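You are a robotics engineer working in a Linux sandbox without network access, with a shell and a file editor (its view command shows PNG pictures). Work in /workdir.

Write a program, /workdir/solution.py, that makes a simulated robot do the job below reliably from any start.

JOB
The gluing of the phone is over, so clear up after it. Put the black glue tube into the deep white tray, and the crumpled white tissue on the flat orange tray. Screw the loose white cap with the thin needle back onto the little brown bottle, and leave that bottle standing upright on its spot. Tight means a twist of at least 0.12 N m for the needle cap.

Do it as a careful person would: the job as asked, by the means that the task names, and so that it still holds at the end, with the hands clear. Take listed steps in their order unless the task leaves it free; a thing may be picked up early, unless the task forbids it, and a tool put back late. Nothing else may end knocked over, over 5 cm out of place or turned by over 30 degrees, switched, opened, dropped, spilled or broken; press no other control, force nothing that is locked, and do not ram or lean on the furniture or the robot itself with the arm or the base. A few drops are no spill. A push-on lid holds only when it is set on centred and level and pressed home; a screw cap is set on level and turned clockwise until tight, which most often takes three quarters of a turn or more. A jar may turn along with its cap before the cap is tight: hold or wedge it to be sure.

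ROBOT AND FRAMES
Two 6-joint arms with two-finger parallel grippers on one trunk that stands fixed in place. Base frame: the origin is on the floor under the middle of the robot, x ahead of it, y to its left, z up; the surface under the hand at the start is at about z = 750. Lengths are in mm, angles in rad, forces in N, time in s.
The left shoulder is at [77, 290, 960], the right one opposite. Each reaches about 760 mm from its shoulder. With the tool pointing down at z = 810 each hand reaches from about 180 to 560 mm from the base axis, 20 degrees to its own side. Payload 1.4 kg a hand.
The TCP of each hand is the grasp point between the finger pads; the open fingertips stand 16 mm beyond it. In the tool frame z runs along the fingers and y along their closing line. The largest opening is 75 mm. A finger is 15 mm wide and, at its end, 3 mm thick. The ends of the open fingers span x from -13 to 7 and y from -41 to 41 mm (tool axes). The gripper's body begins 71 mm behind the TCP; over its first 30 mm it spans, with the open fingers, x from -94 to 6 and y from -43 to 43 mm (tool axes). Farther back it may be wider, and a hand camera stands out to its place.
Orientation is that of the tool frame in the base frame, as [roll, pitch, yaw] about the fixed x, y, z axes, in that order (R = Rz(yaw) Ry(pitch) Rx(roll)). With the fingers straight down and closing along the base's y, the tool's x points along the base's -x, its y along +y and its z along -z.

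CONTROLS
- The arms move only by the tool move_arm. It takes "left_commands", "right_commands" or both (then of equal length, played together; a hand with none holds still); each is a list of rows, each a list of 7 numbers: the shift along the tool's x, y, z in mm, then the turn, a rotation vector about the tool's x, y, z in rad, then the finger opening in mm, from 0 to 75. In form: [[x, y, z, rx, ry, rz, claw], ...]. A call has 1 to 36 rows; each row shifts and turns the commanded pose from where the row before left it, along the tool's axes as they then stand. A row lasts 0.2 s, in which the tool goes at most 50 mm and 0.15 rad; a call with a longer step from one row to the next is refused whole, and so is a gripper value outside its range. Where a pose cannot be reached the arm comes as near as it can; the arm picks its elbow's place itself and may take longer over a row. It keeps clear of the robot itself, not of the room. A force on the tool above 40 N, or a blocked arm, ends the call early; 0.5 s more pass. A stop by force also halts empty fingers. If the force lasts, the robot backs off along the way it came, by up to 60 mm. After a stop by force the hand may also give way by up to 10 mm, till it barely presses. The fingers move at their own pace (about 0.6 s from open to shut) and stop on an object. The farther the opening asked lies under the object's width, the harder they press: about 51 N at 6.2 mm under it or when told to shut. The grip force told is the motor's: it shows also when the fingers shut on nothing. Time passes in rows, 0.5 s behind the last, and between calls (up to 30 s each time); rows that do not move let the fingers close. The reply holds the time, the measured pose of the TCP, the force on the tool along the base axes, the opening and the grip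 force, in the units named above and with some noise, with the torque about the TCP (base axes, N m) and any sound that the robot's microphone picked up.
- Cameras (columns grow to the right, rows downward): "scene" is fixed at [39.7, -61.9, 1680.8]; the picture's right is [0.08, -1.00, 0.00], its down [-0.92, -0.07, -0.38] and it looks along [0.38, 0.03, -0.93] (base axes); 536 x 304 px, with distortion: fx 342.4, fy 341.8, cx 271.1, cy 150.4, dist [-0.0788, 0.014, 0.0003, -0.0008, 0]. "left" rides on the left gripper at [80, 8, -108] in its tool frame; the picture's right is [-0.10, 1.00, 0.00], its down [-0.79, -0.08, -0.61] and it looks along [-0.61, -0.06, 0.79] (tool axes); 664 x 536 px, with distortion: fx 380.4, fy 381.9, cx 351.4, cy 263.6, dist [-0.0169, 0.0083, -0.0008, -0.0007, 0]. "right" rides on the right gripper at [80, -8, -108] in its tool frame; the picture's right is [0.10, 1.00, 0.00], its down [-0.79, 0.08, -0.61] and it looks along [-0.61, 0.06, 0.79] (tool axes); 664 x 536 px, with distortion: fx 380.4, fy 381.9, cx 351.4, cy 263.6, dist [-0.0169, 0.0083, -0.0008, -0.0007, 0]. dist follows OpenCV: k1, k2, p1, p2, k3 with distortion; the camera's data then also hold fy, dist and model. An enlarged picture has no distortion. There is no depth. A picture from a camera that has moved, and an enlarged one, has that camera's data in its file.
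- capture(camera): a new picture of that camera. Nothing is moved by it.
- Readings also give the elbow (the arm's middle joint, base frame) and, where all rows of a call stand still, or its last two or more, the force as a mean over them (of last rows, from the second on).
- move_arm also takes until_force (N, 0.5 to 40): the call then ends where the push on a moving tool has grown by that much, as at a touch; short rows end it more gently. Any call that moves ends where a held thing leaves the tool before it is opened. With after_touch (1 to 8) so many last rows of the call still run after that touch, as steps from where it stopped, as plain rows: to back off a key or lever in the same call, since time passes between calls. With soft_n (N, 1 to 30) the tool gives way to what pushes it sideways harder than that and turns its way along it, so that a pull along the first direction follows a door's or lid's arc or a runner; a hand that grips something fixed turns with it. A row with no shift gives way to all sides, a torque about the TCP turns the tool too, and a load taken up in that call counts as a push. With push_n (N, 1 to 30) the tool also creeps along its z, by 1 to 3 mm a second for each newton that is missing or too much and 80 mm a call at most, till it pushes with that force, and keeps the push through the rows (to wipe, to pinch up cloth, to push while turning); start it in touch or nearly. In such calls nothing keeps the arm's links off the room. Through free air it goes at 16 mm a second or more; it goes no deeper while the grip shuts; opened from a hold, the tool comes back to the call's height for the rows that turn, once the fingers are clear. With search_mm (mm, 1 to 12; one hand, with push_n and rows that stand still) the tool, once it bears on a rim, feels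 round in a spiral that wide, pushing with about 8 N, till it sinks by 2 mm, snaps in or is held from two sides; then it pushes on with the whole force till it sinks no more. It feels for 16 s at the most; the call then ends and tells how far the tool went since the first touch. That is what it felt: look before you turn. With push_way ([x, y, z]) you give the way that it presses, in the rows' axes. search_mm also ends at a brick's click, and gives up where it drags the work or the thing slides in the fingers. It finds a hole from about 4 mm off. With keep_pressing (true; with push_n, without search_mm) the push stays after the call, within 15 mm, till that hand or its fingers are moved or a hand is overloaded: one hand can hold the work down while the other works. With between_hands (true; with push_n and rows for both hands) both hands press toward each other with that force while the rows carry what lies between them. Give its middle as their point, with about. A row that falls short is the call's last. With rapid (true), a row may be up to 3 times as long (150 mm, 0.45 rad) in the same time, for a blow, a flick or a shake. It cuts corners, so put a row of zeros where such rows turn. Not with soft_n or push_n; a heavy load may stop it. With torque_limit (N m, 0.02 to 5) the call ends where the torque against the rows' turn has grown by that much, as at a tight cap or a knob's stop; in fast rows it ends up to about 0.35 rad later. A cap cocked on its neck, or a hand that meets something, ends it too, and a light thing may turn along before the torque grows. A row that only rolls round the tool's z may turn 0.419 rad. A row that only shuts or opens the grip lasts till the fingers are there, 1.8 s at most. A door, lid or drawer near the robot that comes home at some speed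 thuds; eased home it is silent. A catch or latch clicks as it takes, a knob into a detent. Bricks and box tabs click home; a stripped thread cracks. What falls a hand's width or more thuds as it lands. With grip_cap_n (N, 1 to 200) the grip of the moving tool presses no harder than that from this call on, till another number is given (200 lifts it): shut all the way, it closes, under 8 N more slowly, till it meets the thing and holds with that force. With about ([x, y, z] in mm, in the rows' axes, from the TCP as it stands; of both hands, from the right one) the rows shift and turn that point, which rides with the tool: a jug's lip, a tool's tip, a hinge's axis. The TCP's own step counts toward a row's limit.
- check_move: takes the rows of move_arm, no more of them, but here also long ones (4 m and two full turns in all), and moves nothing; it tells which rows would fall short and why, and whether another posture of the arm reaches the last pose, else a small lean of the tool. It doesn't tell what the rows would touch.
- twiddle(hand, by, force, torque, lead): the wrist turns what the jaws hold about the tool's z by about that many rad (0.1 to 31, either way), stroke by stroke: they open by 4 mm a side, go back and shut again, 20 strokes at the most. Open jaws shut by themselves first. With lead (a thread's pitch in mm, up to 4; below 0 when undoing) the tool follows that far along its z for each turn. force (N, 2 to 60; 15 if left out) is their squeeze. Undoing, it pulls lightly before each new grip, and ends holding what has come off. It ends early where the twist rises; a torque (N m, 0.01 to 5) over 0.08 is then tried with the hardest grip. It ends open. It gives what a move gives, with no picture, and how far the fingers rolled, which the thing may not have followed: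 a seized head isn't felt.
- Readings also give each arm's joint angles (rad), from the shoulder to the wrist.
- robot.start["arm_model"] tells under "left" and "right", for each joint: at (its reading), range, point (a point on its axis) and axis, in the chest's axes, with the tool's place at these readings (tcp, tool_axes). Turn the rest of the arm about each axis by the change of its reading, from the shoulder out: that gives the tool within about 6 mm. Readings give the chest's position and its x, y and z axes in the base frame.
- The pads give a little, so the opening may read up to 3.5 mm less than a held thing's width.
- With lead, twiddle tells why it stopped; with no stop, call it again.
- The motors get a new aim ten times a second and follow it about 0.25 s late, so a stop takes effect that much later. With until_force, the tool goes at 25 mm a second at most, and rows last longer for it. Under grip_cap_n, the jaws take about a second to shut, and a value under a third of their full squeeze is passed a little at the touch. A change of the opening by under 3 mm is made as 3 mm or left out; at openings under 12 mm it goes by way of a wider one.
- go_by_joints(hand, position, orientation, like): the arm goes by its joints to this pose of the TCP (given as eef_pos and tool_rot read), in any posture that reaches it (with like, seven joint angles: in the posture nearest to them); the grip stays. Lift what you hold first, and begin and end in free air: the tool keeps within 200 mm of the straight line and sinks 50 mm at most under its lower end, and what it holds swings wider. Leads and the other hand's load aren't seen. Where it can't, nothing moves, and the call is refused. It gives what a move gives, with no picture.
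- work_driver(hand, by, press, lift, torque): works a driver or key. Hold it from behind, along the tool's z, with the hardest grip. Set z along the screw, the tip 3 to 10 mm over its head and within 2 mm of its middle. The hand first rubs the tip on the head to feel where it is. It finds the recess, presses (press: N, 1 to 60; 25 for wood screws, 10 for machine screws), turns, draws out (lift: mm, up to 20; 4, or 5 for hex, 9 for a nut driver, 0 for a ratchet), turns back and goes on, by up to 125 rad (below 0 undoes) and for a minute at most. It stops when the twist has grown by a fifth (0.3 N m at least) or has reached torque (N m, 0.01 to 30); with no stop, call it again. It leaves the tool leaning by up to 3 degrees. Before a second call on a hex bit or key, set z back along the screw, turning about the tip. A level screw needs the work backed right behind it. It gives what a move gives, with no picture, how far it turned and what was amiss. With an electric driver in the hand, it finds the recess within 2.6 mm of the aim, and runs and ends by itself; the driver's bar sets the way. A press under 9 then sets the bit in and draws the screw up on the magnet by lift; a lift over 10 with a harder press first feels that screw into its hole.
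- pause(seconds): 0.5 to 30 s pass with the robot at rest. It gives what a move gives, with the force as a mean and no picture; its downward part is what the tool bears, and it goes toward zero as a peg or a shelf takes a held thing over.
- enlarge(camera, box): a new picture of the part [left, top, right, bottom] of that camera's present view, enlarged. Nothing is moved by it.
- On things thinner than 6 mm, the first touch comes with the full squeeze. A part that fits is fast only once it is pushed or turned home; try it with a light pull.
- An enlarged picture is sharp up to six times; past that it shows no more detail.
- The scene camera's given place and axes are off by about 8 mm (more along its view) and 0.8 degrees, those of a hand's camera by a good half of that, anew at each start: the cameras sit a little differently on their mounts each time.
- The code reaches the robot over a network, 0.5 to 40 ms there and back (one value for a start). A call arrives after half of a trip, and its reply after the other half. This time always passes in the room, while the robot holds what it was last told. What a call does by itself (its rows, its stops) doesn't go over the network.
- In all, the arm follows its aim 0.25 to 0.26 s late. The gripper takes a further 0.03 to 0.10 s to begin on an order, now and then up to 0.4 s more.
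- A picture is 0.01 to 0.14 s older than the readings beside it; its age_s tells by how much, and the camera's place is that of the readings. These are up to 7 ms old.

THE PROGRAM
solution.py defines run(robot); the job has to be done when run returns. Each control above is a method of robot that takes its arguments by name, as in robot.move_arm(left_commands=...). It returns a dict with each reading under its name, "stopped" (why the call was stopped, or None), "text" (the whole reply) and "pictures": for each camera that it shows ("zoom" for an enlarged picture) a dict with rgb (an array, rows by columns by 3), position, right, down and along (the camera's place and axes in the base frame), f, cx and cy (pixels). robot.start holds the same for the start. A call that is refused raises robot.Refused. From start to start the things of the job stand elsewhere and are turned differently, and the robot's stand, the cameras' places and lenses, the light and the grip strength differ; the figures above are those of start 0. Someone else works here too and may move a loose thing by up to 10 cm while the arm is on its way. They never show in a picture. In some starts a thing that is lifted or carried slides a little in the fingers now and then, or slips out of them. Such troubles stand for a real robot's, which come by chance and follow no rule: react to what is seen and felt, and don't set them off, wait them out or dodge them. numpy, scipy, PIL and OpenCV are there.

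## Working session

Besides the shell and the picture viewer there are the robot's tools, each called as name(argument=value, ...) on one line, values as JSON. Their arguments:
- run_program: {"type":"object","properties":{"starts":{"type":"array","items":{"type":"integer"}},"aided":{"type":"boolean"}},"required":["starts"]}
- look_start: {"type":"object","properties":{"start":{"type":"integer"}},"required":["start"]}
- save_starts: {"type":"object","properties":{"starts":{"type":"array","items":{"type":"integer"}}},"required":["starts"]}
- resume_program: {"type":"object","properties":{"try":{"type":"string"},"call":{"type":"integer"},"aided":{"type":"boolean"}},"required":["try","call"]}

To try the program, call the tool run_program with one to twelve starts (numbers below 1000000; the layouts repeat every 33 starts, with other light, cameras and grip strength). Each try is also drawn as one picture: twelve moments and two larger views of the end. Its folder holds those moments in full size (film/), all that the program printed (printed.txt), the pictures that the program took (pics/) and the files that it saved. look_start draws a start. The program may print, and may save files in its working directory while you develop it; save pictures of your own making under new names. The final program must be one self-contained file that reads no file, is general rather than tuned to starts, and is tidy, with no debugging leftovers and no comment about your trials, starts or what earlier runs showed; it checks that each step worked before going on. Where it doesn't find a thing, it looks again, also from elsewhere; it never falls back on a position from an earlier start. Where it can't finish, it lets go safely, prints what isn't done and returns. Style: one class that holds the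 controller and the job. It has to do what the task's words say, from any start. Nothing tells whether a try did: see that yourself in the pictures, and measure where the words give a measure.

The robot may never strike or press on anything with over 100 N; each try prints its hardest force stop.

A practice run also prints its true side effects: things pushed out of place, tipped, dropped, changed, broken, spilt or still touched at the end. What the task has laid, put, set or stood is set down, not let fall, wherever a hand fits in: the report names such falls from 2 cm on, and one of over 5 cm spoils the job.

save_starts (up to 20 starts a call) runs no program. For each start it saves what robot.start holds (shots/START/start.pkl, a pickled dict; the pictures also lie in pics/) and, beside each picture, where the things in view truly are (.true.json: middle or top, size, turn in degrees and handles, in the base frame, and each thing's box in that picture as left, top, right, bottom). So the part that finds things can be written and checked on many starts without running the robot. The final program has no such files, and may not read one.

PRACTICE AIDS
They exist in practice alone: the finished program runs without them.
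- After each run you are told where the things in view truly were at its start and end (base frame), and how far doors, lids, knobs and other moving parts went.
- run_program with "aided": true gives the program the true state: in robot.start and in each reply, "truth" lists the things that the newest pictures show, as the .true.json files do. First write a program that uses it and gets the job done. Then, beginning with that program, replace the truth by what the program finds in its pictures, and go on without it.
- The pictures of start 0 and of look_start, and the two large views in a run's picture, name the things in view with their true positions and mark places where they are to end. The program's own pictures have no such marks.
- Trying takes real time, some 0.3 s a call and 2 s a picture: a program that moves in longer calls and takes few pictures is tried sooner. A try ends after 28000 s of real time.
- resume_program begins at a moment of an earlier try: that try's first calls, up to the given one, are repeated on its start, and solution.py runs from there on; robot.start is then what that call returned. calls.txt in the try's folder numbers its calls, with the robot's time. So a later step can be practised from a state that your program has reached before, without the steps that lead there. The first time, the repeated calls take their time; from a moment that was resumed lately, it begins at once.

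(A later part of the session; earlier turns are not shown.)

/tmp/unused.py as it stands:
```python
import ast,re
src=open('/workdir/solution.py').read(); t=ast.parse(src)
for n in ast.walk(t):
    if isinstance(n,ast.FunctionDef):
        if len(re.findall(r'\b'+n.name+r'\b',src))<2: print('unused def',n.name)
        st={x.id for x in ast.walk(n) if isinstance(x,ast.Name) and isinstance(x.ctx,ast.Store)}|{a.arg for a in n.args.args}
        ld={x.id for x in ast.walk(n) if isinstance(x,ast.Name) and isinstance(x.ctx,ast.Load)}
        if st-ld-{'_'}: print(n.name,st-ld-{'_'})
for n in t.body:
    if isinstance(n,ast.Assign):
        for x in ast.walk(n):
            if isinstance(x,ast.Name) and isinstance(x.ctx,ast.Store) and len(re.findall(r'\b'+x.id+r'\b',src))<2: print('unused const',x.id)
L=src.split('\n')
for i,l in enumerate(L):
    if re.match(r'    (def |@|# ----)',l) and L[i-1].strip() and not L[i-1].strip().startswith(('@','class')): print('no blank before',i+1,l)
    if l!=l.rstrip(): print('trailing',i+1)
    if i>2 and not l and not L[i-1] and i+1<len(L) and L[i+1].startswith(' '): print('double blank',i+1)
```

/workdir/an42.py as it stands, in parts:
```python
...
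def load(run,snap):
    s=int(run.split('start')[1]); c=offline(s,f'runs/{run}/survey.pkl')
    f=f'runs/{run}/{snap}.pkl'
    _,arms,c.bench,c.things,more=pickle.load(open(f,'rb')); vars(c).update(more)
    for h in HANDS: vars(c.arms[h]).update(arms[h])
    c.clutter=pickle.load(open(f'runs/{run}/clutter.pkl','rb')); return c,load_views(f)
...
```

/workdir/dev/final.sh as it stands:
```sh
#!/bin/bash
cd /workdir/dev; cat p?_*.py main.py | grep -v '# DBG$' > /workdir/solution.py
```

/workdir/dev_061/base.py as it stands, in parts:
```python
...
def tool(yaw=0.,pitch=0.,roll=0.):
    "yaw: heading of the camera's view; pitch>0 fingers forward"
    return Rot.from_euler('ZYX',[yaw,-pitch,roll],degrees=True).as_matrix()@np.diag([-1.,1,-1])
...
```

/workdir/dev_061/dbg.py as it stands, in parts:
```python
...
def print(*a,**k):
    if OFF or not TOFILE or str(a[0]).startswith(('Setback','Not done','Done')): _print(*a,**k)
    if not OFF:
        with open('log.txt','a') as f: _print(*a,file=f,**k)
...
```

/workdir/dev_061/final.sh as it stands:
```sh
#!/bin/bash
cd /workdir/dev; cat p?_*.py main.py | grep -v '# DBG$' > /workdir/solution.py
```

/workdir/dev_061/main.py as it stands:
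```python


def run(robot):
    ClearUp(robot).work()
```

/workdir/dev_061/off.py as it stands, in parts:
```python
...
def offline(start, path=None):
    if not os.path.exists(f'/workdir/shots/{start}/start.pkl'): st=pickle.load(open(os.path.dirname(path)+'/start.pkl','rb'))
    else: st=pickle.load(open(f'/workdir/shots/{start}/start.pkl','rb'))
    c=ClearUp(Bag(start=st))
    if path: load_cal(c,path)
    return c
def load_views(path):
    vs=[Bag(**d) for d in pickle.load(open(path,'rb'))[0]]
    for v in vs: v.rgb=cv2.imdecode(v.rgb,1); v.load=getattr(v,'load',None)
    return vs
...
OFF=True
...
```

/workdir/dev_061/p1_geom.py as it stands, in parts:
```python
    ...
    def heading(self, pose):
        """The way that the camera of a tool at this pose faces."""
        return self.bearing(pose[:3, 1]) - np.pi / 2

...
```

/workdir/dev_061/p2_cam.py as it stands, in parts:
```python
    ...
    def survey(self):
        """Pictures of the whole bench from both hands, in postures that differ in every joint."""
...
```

View /workdir/runs/063_start221/film.png

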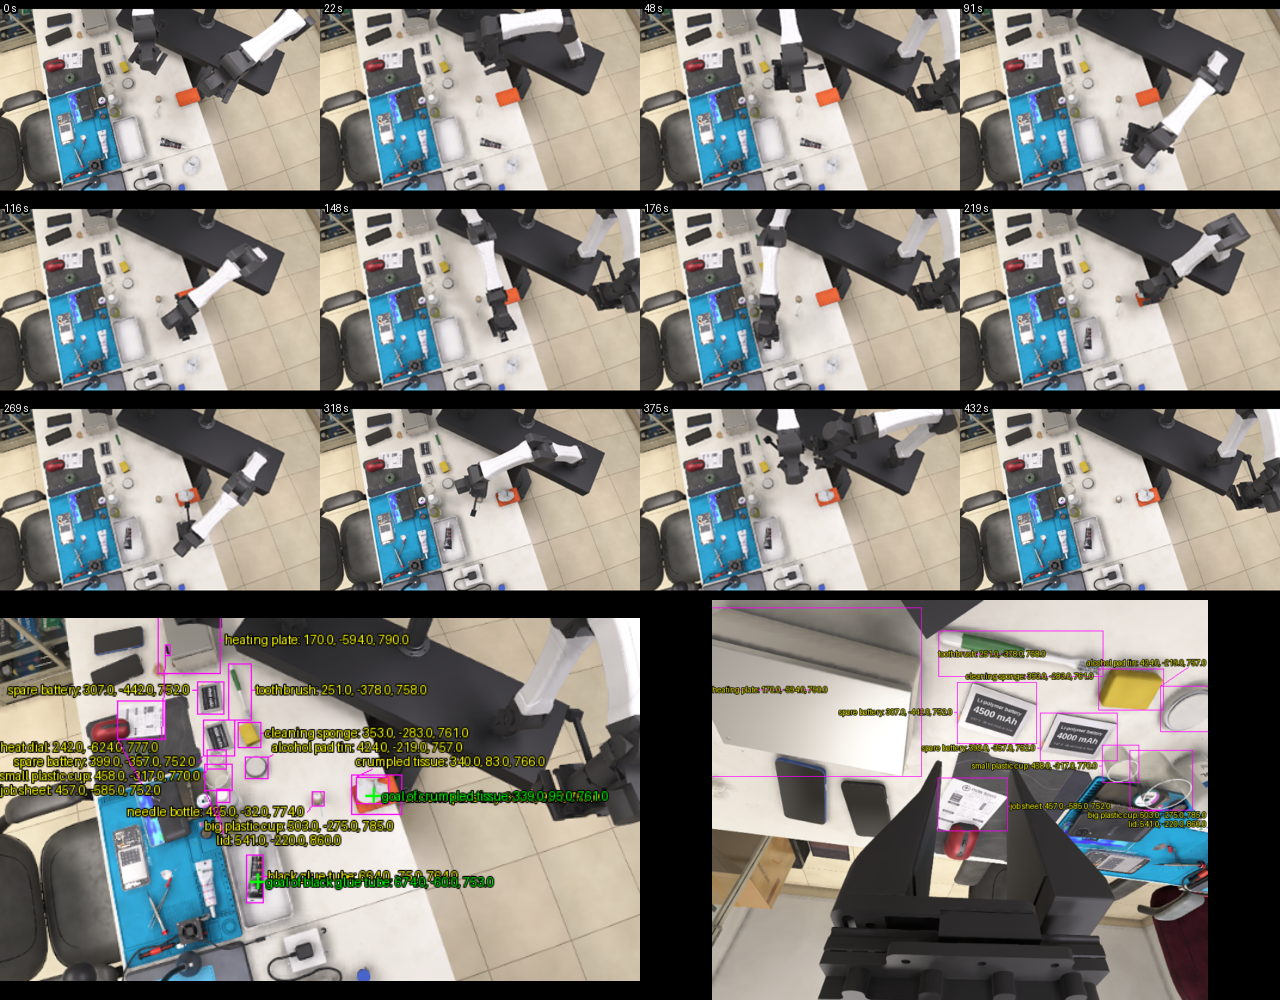

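```bash
cd /workdir && cat > /tmp/t.py <<'E'
exec(open('/workdir/dev/off.py').read()); OFF=True
c=offline(221,'runs/063_start221/survey.pkl')
for n in (29,30,31,32,33,34):
    _,arms,c.bench,c.things,more=pickle.load(open(f'runs/063_start221/f{n:03d}.pkl','rb'))
    v=load_views(f'runs/063_start221/f{n:03d}.pkl')[0]
    print(n,v.hand,v.tool[:3,3]-[0,0,c.bench],np.degrees(c.heading(v.tool)).round(),v.angles,arms[v.hand]['lead']*1e3,more['stand'])
print(c.arms['right'].limits.T)
E
python3 /tmp/t.py; sed -n 296,319p runs/063_start221/calls.txt; grep -l "fell short" runs/0[4-6]*/printed.txt
```

```text
29 right [ 380.19 -106.93  231.5 ] 71.0 [ 0.58  0.51  1.19  1.46  1.54 -0.65] [ 4.14 -7.57  5.69 -8.   -3.32 -6.29] [428.94 -23.58 745.85]
30 right [ 382.98 -106.68  231.46] 71.0 [ 0.58  0.51  1.19  1.45  1.55 -0.65] [ 4.14 -7.57  5.69 -8.   -3.32 -6.29] [428.94 -23.58 745.85]
31 right [ 375.36 -106.48  222.36] 72.0 [ 0.59  0.52  1.21  1.46  1.53 -0.65] [ -3.07 -14.02   5.87  -8.    -4.48  -6.51] [428.94 -23.58 745.85]
32 right [ 376.75 -101.16  231.01] 72.0 [ 0.6   0.5   1.21  1.44  1.53 -0.66] [ -6.65 -15.2    4.04  -5.75   6.88   0.87] [428.94 -23.58 745.85]
33 right [419.45 -30.24  77.26] 68.0 [ 0.66  1.03  0.91  1.29  1.54 -0.52] [ -9.    10.27 -13.     8.     1.8    0.77] [428.94 -23.58 745.85]
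34 right [430.88 -23.86 110.28] 67.0 [ 0.65  1.    0.82  1.35  1.53 -0.51] [  0.     1.65 -13.     8.     0.92   2.2 ] [428.94 -23.58 745.85]
[[-2.58 -1.54  0.03 -1.54  0.03 -2.06]
 [ 3.02  2.06  3.05  1.54  3.11  2.06]]
296 395.7 s move_arm
297 397.0 s move_arm
298 398.3 s move_arm
299 399.8 s move_arm
300 401.1 s move_arm
301 401.1 s capture
302 402.7 s move_arm
303 404.2 s move_arm
304 405.7 s move_arm
305 409.8 s move_arm
306 413.9 s move_arm
307 413.9 s enlarge
308 416.9 s move_arm
309 416.9 s enlarge
310 418.6 s move_arm
311 419.9 s move_arm
312 421.8 s move_arm
313 422.5 s go_by_joints
314 423.2 s go_by_joints
315 424.3 s move_arm
316 425.4 s move_arm
317 426.3 s move_arm
318 426.3 s enlarge
319 432.1 s move_arm
runs/042_start14/printed.txt
runs/043_start22/printed.txt
runs/043_start23/printed.txt
runs/047_start55/printed.txt
runs/052_start55/printed.txt
runs/054_start55/printed.txt
runs/056_start7/printed.txt
runs/059_start210/printed.txt
runs/061_start227/printed.txt
runs/063_start221/printed.txt
```

```bash
cd /workdir && bash dev/final.sh && python3 /tmp/unused.py; awk 'length>120' solution.py; grep -niE "trace|dbg|truth" solution.py; python3 -c "import ast;ast.parse(open('solution.py').read())" && diff final_v2.py solution.py; cp solution.py final_v3.py; cp -r dev dev_064
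```

```text
unused def __init__
103a104
> WELL_SEEN = 0.55                        # the share of a thing's outline that has to lie on edges in a close picture
786,787c787,788
<     def find_bottle(self, view, guess, reach, hidden, lean=0.03):
<         """The upright bottle in an enlarged picture, within reach mm of the guess."""
---
>     def find_bottle(self, view, guess, reach, hidden, gripped=False):
>         """The upright bottle in an enlarged picture, within reach mm of the guess, and how much of it fits."""
789,790c790,792
<         scale, pose, tones = self.scale(small, guess), self.frame(guess), self.tones(small)
<         edges = self.edge_maps(small, 0.06)
---
>         scale, starts, tones = self.scale(small, guess), [self.frame(guess)], self.tones(small)
>         shown = cv2.resize(1 - hidden.astype(np.float32), small.rgb.shape[1::-1], interpolation=cv2.INTER_AREA)
>         edges = [image * cv2.erode(shown, np.ones((5, 5))) for image in self.edge_maps(small, 0.06)]
792,797c794,803
<         brown = np.clip((brown - np.median(brown)) / 0.15, 0, 1)
<         for span in (reach, 4):
<             body = self.project(small, self.carry(pose, list(product((-8, 8), (-8, 8), (5, 15, 25, 35)))))
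<             terms = self.edge_terms(small, BOTTLE, pose, edges) + [(1, brown, body)]
<             pose, score = self.slid(small, pose, terms, int(span * scale))
<         return *self.best_fit(view, BOTTLE, [pose, self.frame(guess)], [4, 4, 4, lean, lean], hidden), score
---
>         brown = np.clip((brown - np.median(brown[brown < 0.8])) / 0.15, 0, 1)       # against all that is not orange
>         for weight in (0.25, 1):
>             pose = starts[0]
>             for span in (reach, 4):
>                 body = self.project(small, self.carry(pose, list(product((-8, 8), (-8, 8), (5, 15, 25, 35)))))
>                 terms = self.edge_terms(small, BOTTLE, pose, edges) + [(weight, brown, body)]
>                 pose, score = self.slid(small, pose, terms, int(span * scale))
>             starts.append(pose)
>         pose, share = self.best_fit(view, BOTTLE, starts, [4, 4, 4] + [0.1 if gripped else 0.03] * 2, hidden)
>         return pose, share * (gripped or score > 0.45)
936a943,945
>         if name == TISSUE and len(views) > 1 and ORANGE_TRAY in self.things:
>             # Bunched up or half under the slab it scores less, but nothing else is white on the orange tray.
>             score += 0.12 * (self.outside(ORANGE_TRAY, self.things[ORANGE_TRAY], pose[:3, 3]) < 0)
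1284c1293
<         if share < 0.55 or score < KINDS[NEEDLE_CAP].least:
---
>         if share < WELL_SEEN or score < KINDS[NEEDLE_CAP].least:
1371c1380
<     def note_bottle(self, hand, pose, share, score):
---
>     def note_bottle(self, hand, pose, share):
1373c1382
<         if share < 0.55 or score < 0.8:
---
>         if share < WELL_SEEN:
1401,1403c1410,1414
<             bottle, share, score = self.find_bottle(view, self.where(BROWN_BOTTLE)[:3, 3], 12, hidden)
<             self.note_bottle(hand, bottle, share, score)
<             neck = self.carry(bottle, 49 * UP)
---
>             bottle, share = self.find_bottle(view, self.where(BROWN_BOTTLE)[:3, 3], 12, hidden)
>             # A cap that is down on the neck would take the bottle along on a search, so there the last sighting holds.
>             if share >= WELL_SEEN or cap[2, 3] > neck[2] + 0.8:
>                 self.note_bottle(hand, bottle, share)
>                 neck = self.carry(bottle, 49 * UP)
1458c1469
<             return self.find_bottle(view, self.carry(cap, -SEATED * UP), reach, hidden, 0.1 if load else 0.03)
---
>             return self.find_bottle(view, self.carry(cap, -SEATED * UP), reach, hidden, bool(load))
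1463c1474
<         bottle, shown, score = under(on(under(guess, 6 if load else 12)[0]), 3)
---
>         bottle, shown = under(on(under(guess, 6 if load else 12)[0]), 3)
1465c1476
<             self.note_bottle(hand, bottle, shown, score)
---
>             self.note_bottle(hand, bottle, shown)
```

run_program(starts=[233,234,235,236,237,238,239,240,241,242,243,244])

```text
start 233: the program ran to its end; ended at 317 s after 188 calls; force stops 0; side effects: none; picture: runs/064_start233/film.png
truly, at the start (base frame, mm): black glue tube middle [321.0, 66.0, 760.0], turned -154.0 degrees; white tray top [521.0, -17.0, 753.0], turned 90.0 degrees; crumpled tissue middle [262.0, 190.0, 758.0]; silicone parts tray middle [246.0, -201.0, 755.0], turned -117.0 degrees; needle bottle middle [398.0, -204.0, 774.0], turned -90.0 degrees; cap of the black glue tube middle [270.0, 96.0, 766.0], turned -154.0 degrees; lid middle [538.0, -223.0, 860.0], turned -90.0 degrees; needle cap middle [345.0, -113.0, 763.0], turned 93.0 degrees; lid middle [552.0, -164.0, 831.0], turned -90.0 degrees; alcohol pad tin middle [455.0, -305.0, 757.0], turned 90.0 degrees; alcohol bottle middle [538.0, -223.0, 806.0], turned -90.0 degrees; power supply plug middle [455.0, 175.0, 783.0], turned 90.0 degrees; flux bottle middle [552.0, -164.0, 791.0], turned -90.0 degrees; lid middle [340.0, 270.0, 782.0], turned 90.0 degrees; big plastic cup middle [550.0, -289.0, 785.0], turned 90.0 degrees; solder paste jar middle [340.0, 270.0, 767.0], turned 90.0 degrees
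truly, at the end (base frame, mm): black glue tube middle [522.0, -17.0, 764.0], turned -27.0 degrees; white tray top [521.0, -17.0, 753.0], turned 90.0 degrees; crumpled tissue middle [251.0, -208.0, 766.0]; silicone parts tray middle [246.0, -201.0, 755.0], turned -117.0 degrees; needle bottle middle [395.0, -204.0, 774.0], turned -7.0 degrees; lid middle [340.0, 390.0, 782.0], turned 90.0 degrees; lid middle [340.0, 330.0, 782.0], turned 90.0 degrees; tip cleaner jar middle [340.0, 390.0, 767.0], turned 90.0 degrees; solder mask jar middle [340.0, 330.0, 767.0], turned 90.0 degrees; lid middle [340.0, 270.0, 782.0], turned 90.0 degrees; solder paste jar middle [340.0, 270.0, 767.0], turned 90.0 degrees; cleaning sponge middle [450.0, -400.0, 761.0]; solder station plug middle [470.0, 455.0, 783.0], turned 90.0 degrees; needle cap middle [410.0, -190.0, 798.0], turned -104.0 degrees; bench power supply middle [487.0, 318.0, 803.0], turned 90.0 degrees; alcohol pad tin middle [455.0, -305.0, 757.0], turned 90.0 degrees
truly, parts that move: focus knob turns from -150 (shut) to 150 (open) degrees: -0.8 at the start, -0.8 to -0.8 on the way, -0.8 at the end; fan switch slides from 0 (shut) to 6 (open) mm: 0 at the start, 0 to 0 on the way, 0 at the end; lamp switch slides from 0 (shut) to 6 (open) mm: -0 at the start, -0 to -0 on the way, -0 at the end; holder jaw slides from 0 (shut) to 35 (open) mm: -0 at the start, -0 to -0 on the way, -0 at the end
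Done.

start 234: the program ran to its end; ended at 430 s after 279 calls; force stops 0; side effects: none; picture: runs/064_start234/film.png
truly, at the start (base frame, mm): black glue tube middle [592.0, 137.0, 760.0], turned 161.0 degrees; white tray top [654.0, -38.0, 753.0], turned -139.0 degrees; crumpled tissue middle [638.0, 267.0, 758.0]; silicone parts tray middle [442.0, 196.0, 755.0], turned 65.0 degrees; needle bottle middle [337.0, -150.0, 774.0], turned -89.0 degrees; alcohol pad tin middle [424.0, -219.0, 757.0], turned 45.0 degrees; lid middle [541.0, -220.0, 860.0], turned -135.0 degrees; cleaning sponge middle [353.0, -283.0, 761.0]; needle cap middle [482.0, -6.0, 763.0], turned 48.0 degrees; alcohol bottle middle [541.0, -220.0, 806.0], turned -135.0 degrees; big plastic cup middle [503.0, -275.0, 785.0], turned 45.0 degrees; lid middle [593.0, -188.0, 831.0], turned -135.0 degrees; small plastic cup middle [458.0, -317.0, 770.0], turned 45.0 degrees; flux bottle middle [593.0, -188.0, 791.0], turned -135.0 degrees; spare battery middle [399.0, -357.0, 752.0], turned 49.0 degrees; toothbrush middle [251.0, -378.0, 758.0], turned 49.0 degrees
truly, at the end (base frame, mm): black glue tube middle [652.0, -40.0, 764.0], turned -87.0 degrees; white tray top [654.0, -38.0, 753.0], turned -139.0 degrees; crumpled tissue middle [448.0, 193.0, 766.0]; silicone parts tray middle [442.0, 196.0, 755.0], turned 65.0 degrees; needle bottle middle [335.0, -152.0, 774.0], turned -16.0 degrees; toothbrush middle [251.0, -378.0, 758.0], turned 49.0 degrees; spare battery middle [307.0, -442.0, 752.0], turned 40.0 degrees; heating plate middle [170.0, -594.0, 790.0], turned 45.0 degrees; cleaning sponge middle [353.0, -283.0, 761.0]; spare battery middle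 [399.0, -357.0, 752.0], turned 49.0 degrees; small plastic cup middle [458.0, -317.0, 770.0], turned 45.0 degrees; needle cap middle [350.0, -138.0, 798.0], turned -105.0 degrees; alcohol pad tin middle [424.0, -219.0, 757.0], turned 45.0 degrees; job sheet middle [457.0, -585.0, 752.0], its own corners [[452.0, -672.0, 750.0], [539.0, -614.0, 752.0], [462.0, -497.0, 752.0], [375.0, -555.0, 752.0]], 100% lying open; big plastic cup middle [503.0, -275.0, 785.0], turned 45.0 degrees; lid middle [541.0, -220.0, 860.0], turned -135.0 degrees
truly, parts that move: holder jaw slides from 0 (shut) to 35 (open) mm: -0 at the start, -0 to -0 on the way, -0 at the end
Setback: the cap sits aslant in the fingers
Done.

start 235: the program ran to its end; ended at 332 s after 212 calls; force stops 0; side effects: none; picture: runs/064_start235/film.png
truly, at the start (base frame, mm): black glue tube middle [321.0, 66.0, 760.0], turned -154.0 degrees; white tray top [521.0, -17.0, 753.0], turned 90.0 degrees; crumpled tissue middle [262.0, 190.0, 758.0]; silicone parts tray middle [247.0, -123.0, 755.0], turned -74.0 degrees; needle bottle middle [341.0, -183.0, 774.0], turned -114.0 degrees; cap of the black glue tube middle [270.0, 96.0, 766.0], turned -154.0 degrees; lid middle [538.0, -223.0, 860.0], turned -90.0 degrees; needle cap middle [345.0, -113.0, 763.0], turned 93.0 degrees; power supply plug middle [455.0, 175.0, 783.0], turned 90.0 degrees; lid middle [340.0, 270.0, 782.0], turned 90.0 degrees; solder paste jar middle [340.0, 270.0, 767.0], turned 90.0 degrees; alcohol pad tin middle [455.0, -305.0, 757.0], turned 90.0 degrees; lid middle [552.0, -164.0, 831.0], turned -90.0 degrees; alcohol bottle middle [538.0, -223.0, 806.0], turned -90.0 degrees; power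 supply mains cord middle [481.0, 220.0, 763.0]; lid middle [340.0, 330.0, 782.0], turned 90.0 degrees
truly, at the end (base frame, mm): black glue tube middle [520.0, 2.0, 764.0], turned -152.0 degrees; white tray top [519.0, -17.0, 753.0], turned 90.0 degrees; crumpled tissue middle [241.0, -127.0, 767.0]; silicone parts tray middle [247.0, -123.0, 755.0], turned -74.0 degrees; needle bottle middle [339.0, -184.0, 774.0], turned -23.0 degrees; lid middle [340.0, 390.0, 782.0], turned 90.0 degrees; lid middle [340.0, 330.0, 782.0], turned 90.0 degrees; tip cleaner jar middle [340.0, 390.0, 767.0], turned 90.0 degrees; solder mask jar middle [340.0, 330.0, 767.0], turned 90.0 degrees; lid middle [340.0, 270.0, 782.0], turned 90.0 degrees; solder paste jar middle [340.0, 270.0, 767.0], turned 90.0 degrees; solder station plug middle [470.0, 455.0, 783.0], turned 90.0 degrees; bench power supply middle [487.0, 318.0, 803.0], turned 90.0 degrees; needle cap middle [354.0, -171.0, 798.0], turned -108.0 degrees; cleaning sponge middle [450.0, -400.0, 761.0]; alcohol pad tin middle [455.0, -305.0, 757.0], turned 90.0 degrees
truly, parts that move: fan switch slides from 0 (shut) to 6 (open) mm: 0 at the start, 0 to 0 on the way, 0 at the end; fan rotor turns from 0 (shut) to 360 (open) degrees: 0 at the start, 0 to 0 on the way, 0 at the end; lamp switch slides from 0 (shut) to 6 (open) mm: -0 at the start, -0 to -0 on the way, -0 at the end
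Done.

start 236: the program ran to its end; ended at 443 s after 302 calls; force stops 0; side effects: none; picture: runs/064_start236/film.png
truly, at the start (base frame, mm): black glue tube middle [592.0, 138.0, 760.0], turned 161.0 degrees; white tray top [675.0, -62.0, 753.0], turned 45.0 degrees; crumpled tissue middle [638.0, 268.0, 758.0]; silicone parts tray middle [397.0, 155.0, 755.0], turned 53.0 degrees; needle bottle middle [405.0, -115.0, 774.0], turned 105.0 degrees; alcohol pad tin middle [424.0, -219.0, 757.0], turned 45.0 degrees; cleaning sponge middle [353.0, -283.0, 761.0]; needle cap middle [482.0, -5.0, 763.0], turned 48.0 degrees; lid middle [541.0, -220.0, 860.0], turned -135.0 degrees; cap of the black glue tube middle [577.0, 195.0, 766.0], turned 161.0 degrees; alcohol bottle middle [541.0, -220.0, 806.0], turned -135.0 degrees; big plastic cup middle [503.0, -275.0, 785.0], turned 45.0 degrees; small plastic cup middle [458.0, -317.0, 770.0], turned 45.0 degrees; lid middle [593.0, -188.0, 831.0], turned -135.0 degrees; toothbrush middle [251.0, -378.0, 758.0], turned 49.0 degrees; spare battery middle [400.0, -357.0, 752.0], turned 49.0 degrees
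truly, at the end (base frame, mm): black glue tube middle [654.0, -68.0, 764.0], turned 154.0 degrees; white tray top [673.0, -55.0, 753.0], turned 44.0 degrees; crumpled tissue middle [402.0, 149.0, 766.0]; silicone parts tray middle [397.0, 155.0, 755.0], turned 53.0 degrees; needle bottle middle [405.0, -117.0, 774.0], turned -168.0 degrees; toothbrush middle [251.0, -378.0, 758.0], turned 49.0 degrees; spare battery middle [308.0, -442.0, 752.0], turned 40.0 degrees; heating plate middle [170.0, -594.0, 790.0], turned 45.0 degrees; heat dial middle [242.0, -624.0, 777.0], turned to 0.0 degrees (shut 0.0, open 180.0); cleaning sponge middle [353.0, -283.0, 761.0]; spare battery middle [400.0, -357.0, 752.0], turned 49.0 degrees; small plastic cup middle [458.0, -317.0, 770.0], turned 45.0 degrees; alcohol pad tin middle [424.0, -219.0, 757.0], turned 45.0 degrees; job sheet middle [457.0, -584.0, 752.0], its own corners [[452.0, -672.0, 750.0], [540.0, -614.0, 752.0], [462.0, -497.0, 752.0], [375.0, -555.0, 752.0]], 100% lying open; big plastic cup middle [503.0, -275.0, 785.0], turned 45.0 degrees; needle cap middle [420.0, -103.0, 798.0], turned -105.0 degrees
truly, parts that move: heat dial turns from 0 (shut) to 180 (open) degrees: 0 at the start, 0 to 0 on the way, 0 at the end; holder jaw slides from 0 (shut) to 35 (open) mm: -0 at the start, -0 to -0 on the way, -0 at the end; fan switch slides from 0 (shut) to 6 (open) mm: 0 at the start, 0 to 0 on the way, 0 at the end
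Setback: the left arm does not reach [590. 162. 788.]
Setback: the cap sits aslant in the fingers
Done.

start 237: the program ran to its end; ended at 335 s after 214 calls; force stops 0; side effects: none; picture: runs/064_start237/film.png
truly, at the start (base frame, mm): black glue tube middle [321.0, 116.0, 760.0], turned -154.0 degrees; white tray top [521.0, 33.0, 753.0], turned 90.0 degrees; crumpled tissue middle [262.0, 240.0, 758.0]; silicone parts tray middle [221.0, -124.0, 755.0], turned 159.0 degrees; needle bottle middle [359.0, -195.0, 774.0], turned -25.0 degrees; cap of the black glue tube middle [270.0, 146.0, 766.0], turned -154.0 degrees; lid middle [538.0, -173.0, 860.0], turned -90.0 degrees; alcohol pad tin middle [455.0, -255.0, 757.0], turned 90.0 degrees; power supply plug middle [455.0, 225.0, 783.0], turned 90.0 degrees; needle cap middle [345.0, -63.0, 763.0], turned 93.0 degrees; alcohol bottle middle [538.0, -173.0, 806.0], turned -90.0 degrees; lid middle [552.0, -114.0, 831.0], turned -90.0 degrees; cleaning sponge middle [450.0, -350.0, 761.0]; lid middle [340.0, 320.0, 782.0], turned 90.0 degrees; big plastic cup middle [550.0, -239.0, 785.0], turned 90.0 degrees; solder paste jar middle [340.0, 320.0, 767.0], turned 90.0 degrees
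truly, at the end (base frame, mm): black glue tube middle [518.0, 42.0, 764.0], turned -35.0 degrees; white tray top [517.0, 32.0, 753.0], turned 90.0 degrees; crumpled tissue middle [223.0, -123.0, 766.0]; silicone parts tray middle [221.0, -124.0, 755.0], turned 159.0 degrees; needle bottle middle [350.0, -199.0, 774.0], turned 66.0 degrees; lid middle [340.0, 380.0, 782.0], turned 90.0 degrees; lid middle [340.0, 440.0, 782.0], turned 90.0 degrees; lid middle [340.0, 320.0, 782.0], turned 90.0 degrees; solder mask jar middle [340.0, 380.0, 767.0], turned 90.0 degrees; tip cleaner jar middle [340.0, 440.0, 767.0], turned 90.0 degrees; solder paste jar middle [340.0, 320.0, 767.0], turned 90.0 degrees; needle cap middle [366.0, -185.0, 798.0], turned -107.0 degrees; bench power supply middle [487.0, 368.0, 803.0], turned 90.0 degrees; solder station plug middle [470.0, 505.0, 783.0], turned 90.0 degrees; cleaning sponge middle [450.0, -350.0, 761.0]; toothbrush middle [445.0, -490.0, 758.0], turned 94.0 degrees
truly, parts that move: focus knob turns from -150 (shut) to 150 (open) degrees: -0.8 at the start, -0.8 to -0.8 on the way, -0.8 at the end; fan switch slides from 0 (shut) to 6 (open) mm: 0 at the start, 0 to 0 on the way, 0 at the end; fan rotor turns from 0 (shut) to 360 (open) degrees: 0 at the start, 0 to 0 on the way, 0 at the end
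Done.

start 238: the program ran to its end; ended at 332 s after 213 calls; force stops 0; side effects: none; picture: runs/064_start238/film.png
truly, at the start (base frame, mm): black glue tube middle [321.0, 116.0, 760.0], turned -154.0 degrees; white tray top [521.0, 33.0, 753.0], turned 90.0 degrees; crumpled tissue middle [262.0, 240.0, 758.0]; silicone parts tray middle [216.0, -92.0, 755.0], turned 170.0 degrees; needle bottle middle [403.0, -183.0, 774.0], turned -121.0 degrees; cap of the black glue tube middle [270.0, 146.0, 766.0], turned -154.0 degrees; needle cap middle [345.0, -63.0, 763.0], turned 93.0 degrees; power supply plug middle [455.0, 225.0, 783.0], turned 90.0 degrees; lid middle [340.0, 320.0, 782.0], turned 90.0 degrees; lid middle [538.0, -173.0, 860.0], turned -90.0 degrees; solder paste jar middle [340.0, 320.0, 767.0], turned 90.0 degrees; alcohol pad tin middle [455.0, -255.0, 757.0], turned 90.0 degrees; lid middle [552.0, -114.0, 831.0], turned -90.0 degrees; alcohol bottle middle [538.0, -173.0, 806.0], turned -90.0 degrees; power supply mains cord middle [481.0, 271.0, 763.0]; lid middle [340.0, 380.0, 782.0], turned 90.0 degrees
truly, at the end (base frame, mm): black glue tube middle [524.0, 46.0, 764.0], turned -42.0 degrees; white tray top [521.0, 33.0, 753.0], turned 90.0 degrees; crumpled tissue middle [219.0, -97.0, 766.0]; silicone parts tray middle [216.0, -92.0, 755.0], turned 170.0 degrees; needle bottle middle [402.0, -185.0, 774.0], turned -39.0 degrees; lid middle [340.0, 440.0, 782.0], turned 90.0 degrees; lid middle [340.0, 380.0, 782.0], turned 90.0 degrees; lid middle [340.0, 320.0, 782.0], turned 90.0 degrees; tip cleaner jar middle [340.0, 440.0, 767.0], turned 90.0 degrees; solder mask jar middle [340.0,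 380.0, 767.0], turned 90.0 degrees; solder paste jar middle [340.0, 320.0, 767.0], turned 90.0 degrees; cleaning sponge middle [450.0, -350.0, 761.0]; bench power supply middle [487.0, 368.0, 803.0], turned 90.0 degrees; solder station plug middle [470.0, 505.0, 783.0], turned 90.0 degrees; toothbrush middle [445.0, -490.0, 758.0], turned 94.0 degrees; needle cap middle [418.0, -172.0, 798.0], turned -108.0 degrees
truly, parts that move: focus knob turns from -150 (shut) to 150 (open) degrees: -0.8 at the start, -0.8 to -0.8 on the way, -0.8 at the end; fan switch slides from 0 (shut) to 6 (open) mm: 0 at the start, 0 to 0 on the way, 0 at the end; fan rotor turns from 0 (shut) to 360 (open) degrees: 0 at the start, 0 to 0 on the way, 0 at the end
Done.

start 239: the program ran to its end; ended at 338 s after 253 calls; force stops 0; side effects: none; picture: runs/064_start239/film.png
truly, at the start (base frame, mm): black glue tube middle [371.0, 66.0, 760.0], turned -154.0 degrees; white tray top [554.0, 0.0, 753.0], turned 85.0 degrees; crumpled tissue middle [312.0, 190.0, 758.0]; silicone parts tray middle [268.0, -106.0, 755.0], turned 115.0 degrees; needle bottle middle [413.0, -270.0, 774.0], turned -70.0 degrees; lid middle [390.0, 390.0, 782.0], turned 90.0 degrees; lid middle [390.0, 330.0, 782.0], turned 90.0 degrees; tip cleaner jar middle [390.0, 390.0, 767.0], turned 90.0 degrees; solder mask jar middle [390.0, 330.0, 767.0], turned 90.0 degrees; lid middle [390.0, 270.0, 782.0], turned 90.0 degrees; solder paste jar middle [390.0, 270.0, 767.0], turned 90.0 degrees; needle cap middle [395.0, -113.0, 763.0], turned 93.0 degrees; solder station plug middle [520.0, 455.0, 783.0], turned 90.0 degrees; lid middle [588.0, -223.0, 860.0], turned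 -90.0 degrees; alcohol pad tin middle [505.0, -305.0, 757.0], turned 90.0 degrees; bench power supply middle [537.0, 318.0, 803.0], turned 90.0 degrees
truly, at the end (base frame, mm): black glue tube middle [563.0, 4.0, 764.0], turned -37.0 degrees; white tray top [553.0, 0.0, 753.0], turned 85.0 degrees; crumpled tissue middle [270.0, -110.0, 766.0]; silicone parts tray middle [268.0, -106.0, 755.0], turned 115.0 degrees; needle bottle middle [412.0, -269.0, 774.0], turned 13.0 degrees; lid middle [390.0, 390.0, 782.0], turned 90.0 degrees; lid middle [390.0, 330.0, 782.0], turned 90.0 degrees; tip cleaner jar middle [390.0, 390.0, 767.0], turned 90.0 degrees; solder mask jar middle [390.0, 330.0, 767.0], turned 90.0 degrees; lid middle [390.0, 270.0, 782.0], turned 90.0 degrees; needle cap middle [427.0, -255.0, 798.0], turned -104.0 degrees; solder paste jar middle [390.0, 270.0, 767.0], turned 90.0 degrees; cleaning sponge middle [500.0, -400.0, 761.0]; solder station plug middle [520.0, 455.0, 783.0], turned 90.0 degrees; alcohol pad tin middle [505.0, -305.0, 757.0], turned 90.0 degrees; bench power supply middle [537.0, 318.0, 803.0], turned 90.0 degrees
truly, parts that move: focus knob turns from -150 (shut) to 150 (open) degrees: -0.8 at the start, -0.8 to -0.8 on the way, -0.8 at the end; fan switch slides from 0 (shut) to 6 (open) mm: 0 at the start, 0 to 0 on the way, 0 at the end; fan rotor turns from 0 (shut) to 360 (open) degrees: 0 at the start, 0 to 0 on the way, 0 at the end
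Done.

start 240: the program ran to its end; ended at 321 s after 205 calls; force stops 0; side effects: none; picture: runs/064_start240/film.png
truly, at the start (base frame, mm): black glue tube middle [321.0, 166.0, 760.0], turned -154.0 degrees; white tray top [521.0, 83.0, 753.0], turned 90.0 degrees; crumpled tissue middle [262.0, 290.0, 758.0]; silicone parts tray middle [239.0, -16.0, 755.0], turned 15.0 degrees; needle bottle middle [392.0, -113.0, 774.0], turned 103.0 degrees; cap of the black glue tube middle [270.0, 196.0, 766.0], turned -154.0 degrees; power supply plug middle [455.0, 275.0, 783.0], turned 90.0 degrees; lid middle [340.0, 370.0, 782.0], turned 90.0 degrees; needle cap middle [345.0, -13.0, 763.0], turned 93.0 degrees; lid middle [538.0, -123.0, 860.0], turned -90.0 degrees; solder paste jar middle [340.0, 370.0, 767.0], turned 90.0 degrees; alcohol pad tin middle [455.0, -205.0, 757.0], turned 90.0 degrees; lid middle [340.0, 430.0, 782.0], turned 90.0 degrees; power supply mains cord middle [481.0, 321.0, 763.0]; lid middle [552.0, -64.0, 831.0], turned -90.0 degrees; alcohol bottle middle [538.0, -123.0, 806.0], turned -90.0 degrees
truly, at the end (base frame, mm): black glue tube middle [522.0, 88.0, 764.0], turned -35.0 degrees; white tray top [521.0, 83.0, 753.0], turned 90.0 degrees; crumpled tissue middle [238.0, -16.0, 766.0]; silicone parts tray middle [239.0, -16.0, 755.0], turned 15.0 degrees; needle bottle middle [392.0, -114.0, 774.0], turned 178.0 degrees; lid middle [340.0, 430.0, 782.0], turned 90.0 degrees; lid middle [340.0, 370.0, 782.0], turned 90.0 degrees; lid middle [340.0, 490.0, 782.0], turned 90.0 degrees; solder mask jar middle [340.0, 430.0, 767.0], turned 90.0 degrees; solder paste jar middle [340.0, 370.0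, 767.0], turned 90.0 degrees; tip cleaner jar middle [340.0, 490.0, 767.0], turned 90.0 degrees; toothbrush middle [445.0, -440.0, 758.0], turned 94.0 degrees; bench power supply middle [487.0, 418.0, 803.0], turned 90.0 degrees; power supply plug middle [455.0, 275.0, 783.0], turned 90.0 degrees; cleaning sponge middle [450.0, -300.0, 761.0]; solder station plug middle [470.0, 555.0, 783.0], turned 90.0 degrees
truly, parts that move: fan switch slides from 0 (shut) to 6 (open) mm: 0 at the start, 0 to 0 on the way, 0 at the end; fan rotor turns from 0 (shut) to 360 (open) degrees: 0 at the start, 0 to 0 on the way, 0 at the end
Done.

start 241: the program ran to its end; ended at 315 s after 189 calls; force stops 0; side effects: none; picture: runs/064_start241/film.png
truly, at the start (base frame, mm): black glue tube middle [321.0, 116.0, 760.0], turned -154.0 degrees; white tray top [515.0, 52.0, 753.0], turned -90.0 degrees; crumpled tissue middle [262.0, 240.0, 758.0]; silicone parts tray middle [217.0, -22.0, 755.0], turned -79.0 degrees; needle bottle middle [378.0, -182.0, 774.0], turned 32.0 degrees; cap of the black glue tube middle [270.0, 146.0, 766.0], turned -154.0 degrees; power supply plug middle [455.0, 225.0, 783.0], turned 90.0 degrees; needle cap middle [345.0, -63.0, 763.0], turned 93.0 degrees; lid middle [340.0, 320.0, 782.0], turned 90.0 degrees; lid middle [538.0, -173.0, 860.0], turned -90.0 degrees; solder paste jar middle [340.0, 320.0, 767.0], turned 90.0 degrees; lid middle [552.0, -114.0, 831.0], turned -90.0 degrees; white tray middle [515.0, 52.0, 766.0], turned -90.0 degrees; power supply mains cord middle [481.0, 270.0, 763.0]; alcohol pad tin middle [455.0, -255.0, 757.0], turned 90.0 degrees; alcohol bottle middle [538.0, -173.0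, 806.0], turned -90.0 degrees
truly, at the end (base frame, mm): black glue tube middle [514.0, 63.0, 764.0], turned -33.0 degrees; white tray top [514.0, 52.0, 753.0], turned -90.0 degrees; crumpled tissue middle [225.0, -21.0, 767.0]; silicone parts tray middle [217.0, -22.0, 755.0], turned -79.0 degrees; needle bottle middle [379.0, -180.0, 774.0], turned 114.0 degrees; lid middle [340.0, 440.0, 782.0], turned 90.0 degrees; lid middle [340.0, 380.0, 782.0], turned 90.0 degrees; lid middle [340.0, 320.0, 782.0], turned 90.0 degrees; tip cleaner jar middle [340.0, 440.0, 767.0], turned 90.0 degrees; solder mask jar middle [340.0, 380.0, 767.0], turned 90.0 degrees; solder paste jar middle [340.0, 320.0, 767.0], turned 90.0 degrees; cleaning sponge middle [450.0, -350.0, 761.0]; bench power supply middle [487.0, 368.0, 803.0], turned 90.0 degrees; solder station plug middle [470.0, 505.0, 783.0], turned 90.0 degrees; toothbrush middle [445.0, -490.0, 758.0], turned 94.0 degrees; needle cap middle [395.0, -167.0, 798.0], turned -107.0 degrees
truly, parts that move: focus knob turns from -150 (shut) to 150 (open) degrees: -0.8 at the start, -0.8 to -0.8 on the way, -0.8 at the end; fan switch slides from 0 (shut) to 6 (open) mm: 0 at the start, 0 to 0 on the way, 0 at the end; holder jaw slides from 0 (shut) to 35 (open) mm: -0 at the start, -0 to -0 on the way, -0 at the end; fan rotor turns from 0 (shut) to 360 (open) degrees: 0 at the start, 0 to 0 on the way, 0 at the end
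Done.

start 242: the program ran to its end; ended at 350 s after 216 calls; force stops 0; side effects: none; picture: runs/064_start242/film.png
truly, at the start (base frame, mm): black glue tube middle [321.0, 116.0, 760.0], turned -154.0 degrees; white tray top [497.0, 38.0, 753.0], turned -93.0 degrees; crumpled tissue middle [262.0, 240.0, 758.0]; silicone parts tray middle [247.0, -14.0, 755.0], turned -89.0 degrees; needle bottle middle [318.0, -214.0, 774.0], turned -35.0 degrees; cap of the black glue tube middle [270.0, 146.0, 766.0], turned -154.0 degrees; needle cap middle [345.0, -63.0, 763.0], turned 93.0 degrees; power supply plug middle [455.0, 225.0, 783.0], turned 90.0 degrees; white tray middle [497.0, 38.0, 766.0], turned -93.0 degrees; lid middle [538.0, -173.0, 860.0], turned -90.0 degrees; lid middle [340.0, 320.0, 782.0], turned 90.0 degrees; solder paste jar middle [340.0, 320.0, 767.0], turned 90.0 degrees; alcohol pad tin middle [455.0, -255.0, 757.0], turned 90.0 degrees; power supply mains cord middle [481.0, 270.0, 763.0]; lid middle [552.0, -114.0, 831.0], turned -90.0 degrees; alcohol bottle middle [538.0, -173.0, 806.0], turned -90.0 degrees
truly, at the end (base frame, mm): black glue tube middle [499.0, 45.0, 764.0], turned -36.0 degrees; white tray top [497.0, 38.0, 753.0], turned -93.0 degrees; crumpled tissue middle [249.0, -14.0, 766.0]; silicone parts tray middle [247.0, -14.0, 755.0], turned -89.0 degrees; needle bottle middle [322.0, -214.0, 774.0], turned 46.0 degrees; lid middle [340.0, 440.0, 782.0], turned 90.0 degrees; lid middle [340.0, 380.0, 782.0], turned 90.0 degrees; lid middle [340.0, 320.0, 782.0], turned 90.0 degrees; tip cleaner jar middle [340.0, 440.0, 767.0], turned 90.0 degrees; solder mask jar middle [340.0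, 380.0, 767.0], turned 90.0 degrees; solder paste jar middle [340.0, 320.0, 767.0], turned 90.0 degrees; needle cap middle [339.0, -203.0, 798.0], turned -116.0 degrees; cleaning sponge middle [450.0, -350.0, 761.0]; bench power supply middle [487.0, 368.0, 803.0], turned 90.0 degrees; toothbrush middle [445.0, -490.0, 758.0], turned 94.0 degrees; solder station plug middle [470.0, 505.0, 783.0], turned 90.0 degrees
truly, parts that move: focus knob turns from -150 (shut) to 150 (open) degrees: -0.8 at the start, -0.8 to -0.8 on the way, -0.8 at the end; holder jaw slides from 0 (shut) to 35 (open) mm: -0 at the start, -0 to -0 on the way, -0 at the end; fan switch slides from 0 (shut) to 6 (open) mm: 0 at the start, 0 to 0 on the way, 0 at the end; fan rotor turns from 0 (shut) to 360 (open) degrees: 0 at the start, 0 to 0 on the way, 0 at the end
Done.

start 243: the program ran to its end; ended at 358 s after 266 calls; force stops 0; side effects: none; picture: runs/064_start243/film.png
truly, at the start (base frame, mm): black glue tube middle [321.0, 116.0, 760.0], turned -154.0 degrees; white tray top [521.0, 33.0, 753.0], turned 90.0 degrees; crumpled tissue middle [262.0, 240.0, 758.0]; silicone parts tray middle [220.0, -74.0, 755.0], turned -138.0 degrees; needle bottle middle [270.0, -188.0, 774.0], turned 50.0 degrees; cap of the black glue tube middle [270.0, 146.0, 766.0], turned -154.0 degrees; needle cap middle [345.0, -63.0, 763.0], turned 93.0 degrees; power supply plug middle [455.0, 225.0, 783.0], turned 90.0 degrees; lid middle [340.0, 320.0, 782.0], turned 90.0 degrees; lid middle [538.0, -173.0, 860.0], turned -90.0 degrees; solder paste jar middle [340.0, 320.0, 767.0], turned 90.0 degrees; lid middle [552.0, -114.0, 831.0], turned -90.0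 degrees; alcohol bottle middle [538.0, -173.0, 806.0], turned -90.0 degrees; alcohol pad tin middle [455.0, -255.0, 757.0], turned 90.0 degrees; lid middle [340.0, 380.0, 782.0], turned 90.0 degrees; power supply mains cord middle [481.0, 270.0, 763.0]
truly, at the end (base frame, mm): black glue tube middle [520.0, 44.0, 764.0], turned -41.0 degrees; white tray top [521.0, 33.0, 753.0], turned 90.0 degrees; crumpled tissue middle [222.0, -72.0, 766.0]; silicone parts tray middle [220.0, -74.0, 755.0], turned -138.0 degrees; needle bottle middle [266.0, -192.0, 774.0], turned -41.0 degrees; lid middle [340.0, 380.0, 782.0], turned 90.0 degrees; lid middle [340.0, 440.0, 782.0], turned 90.0 degrees; lid middle [340.0, 320.0, 782.0], turned 90.0 degrees; solder mask jar middle [340.0, 380.0, 767.0], turned 90.0 degrees; tip cleaner jar middle [340.0, 440.0, 767.0], turned 90.0 degrees; solder paste jar middle [340.0, 320.0, 767.0], turned 90.0 degrees; needle cap middle [259.0, -211.0, 798.0], turned 102.0 degrees; bench power supply middle [487.0, 368.0, 803.0], turned 90.0 degrees; solder station plug middle [470.0, 505.0, 783.0], turned 90.0 degrees; power supply plug middle [455.0, 225.0, 783.0], turned 90.0 degrees; cleaning sponge middle [450.0, -350.0, 761.0]
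truly, parts that move: fan switch slides from 0 (shut) to 6 (open) mm: 0 at the start, 0 to 0 on the way, 0 at the end; fan rotor turns from 0 (shut) to 360 (open) degrees: 0 at the start, 0 to 0 on the way, 0 at the end; lamp switch slides from 0 (shut) to 6 (open) mm: -0 at the start, -0 to -0 on the way, -0 at the end
Done.

start 244: the program ran to its end; ended at 415 s after 268 calls; force stops 0; side effects: none; picture: runs/064_start244/film.png
truly, at the start (base frame, mm): black glue tube middle [592.0, 137.0, 760.0], turned 161.0 degrees; white tray top [653.0, -34.0, 753.0], turned 42.0 degrees; crumpled tissue middle [638.0, 267.0, 758.0]; silicone parts tray middle [371.0, 114.0, 755.0], turned -70.0 degrees; needle bottle middle [372.0, -120.0, 774.0], turned -56.0 degrees; needle cap middle [482.0, -6.0, 763.0], turned 48.0 degrees; cleaning sponge middle [353.0, -283.0, 761.0]; alcohol pad tin middle [424.0, -219.0, 757.0], turned 45.0 degrees; cap of the black glue tube middle [577.0, 195.0, 766.0], turned 161.0 degrees; lid middle [541.0, -220.0, 860.0], turned -135.0 degrees; alcohol bottle middle [541.0, -220.0, 806.0], turned -135.0 degrees; big plastic cup middle [503.0, -275.0, 785.0], turned 45.0 degrees; small plastic cup middle [458.0, -317.0, 770.0], turned 45.0 degrees; toothbrush middle [251.0, -378.0, 758.0], turned 49.0 degrees; lid middle [593.0, -188.0, 831.0], turned -135.0 degrees; spare battery middle [399.0, -357.0, 752.0], turned 49.0 degrees
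truly, at the end (base frame, mm): black glue tube middle [648.0, -39.0, 764.0], turned -86.0 degrees; white tray top [653.0, -34.0, 753.0], turned 42.0 degrees; crumpled tissue middle [379.0, 116.0, 767.0]; silicone parts tray middle [371.0, 114.0, 755.0], turned -70.0 degrees; needle bottle middle [366.0, -126.0, 774.0], turned 24.0 degrees; toothbrush middle [251.0, -378.0, 758.0], turned 49.0 degrees; spare battery middle [307.0, -442.0, 752.0], turned 40.0 degrees; heating plate middle [170.0, -594.0, 790.0], turned 45.0 degrees; cleaning sponge middle [353.0, -283.0, 761.0]; spare battery middle [399.0, -357.0, 752.0], turned 49.0 degrees; small plastic cup middle [458.0, -317.0, 770.0], turned 45.0 degrees; alcohol pad tin middle [424.0, -219.0, 757.0], turned 45.0 degrees; needle cap middle [381.0, -112.0, 798.0], turned -105.0 degrees; job sheet middle [457.0, -585.0, 752.0], its own corners [[452.0, -672.0, 750.0], [539.0, -614.0, 752.0], [462.0, -497.0, 752.0], [375.0, -555.0, 752.0]], 100% lying open; big plastic cup middle [503.0, -275.0, 785.0], turned 45.0 degrees; lid middle [541.0, -220.0, 860.0], turned -135.0 degrees
truly, parts that move: holder jaw slides from 0 (shut) to 35 (open) mm: -0 at the start, -0 to -0 on the way, -0 at the end
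Setback: the cap sits aslant in the fingers
Done.
```

```bash
cd /workdir && python3 - <<'E'
import glob,cv2,numpy as np
ims=[]
for s in range(233,245):
    f=sorted(glob.glob(f'runs/064_start{s}/pics/*_zoom.png'),key=lambda f:int(f.split('/')[-1].split('_')[0]))[-1]
    im=cv2.resize(cv2.imread(f),(300,242),interpolation=cv2.INTER_AREA); cv2.putText(im,str(s),(5,20),0,.7,(0,0,255),2); ims.append(im)
cv2.imwrite('/tmp/m.png',np.vstack([np.hstack(ims[i:i+4]) for i in range(0,12,4)]))
ims=[]
for s in range(233,245):
    im=cv2.imread(f'runs/064_start{s}/film.png')[400:600,960:1280]; im=cv2.resize(im,(400,250),interpolation=cv2.INTER_CUBIC); cv2.putText(im,str(s),(340,30),0,.7,(0,0,255),2); ims.append(im)
cv2.imwrite('/tmp/m1.png',np.vstack([np.hstack(ims[i:i+4]) for i in range(0,12,4)]))
E
cmp solution.py runs/064_start244/solution.py && echo identical; grep -nE "open\(|pickle|imwrite|json|import os" solution.py; grep -nE "#.*(start [0-9]|trial|run [0-9])" solution.py
```

```text
identical
```

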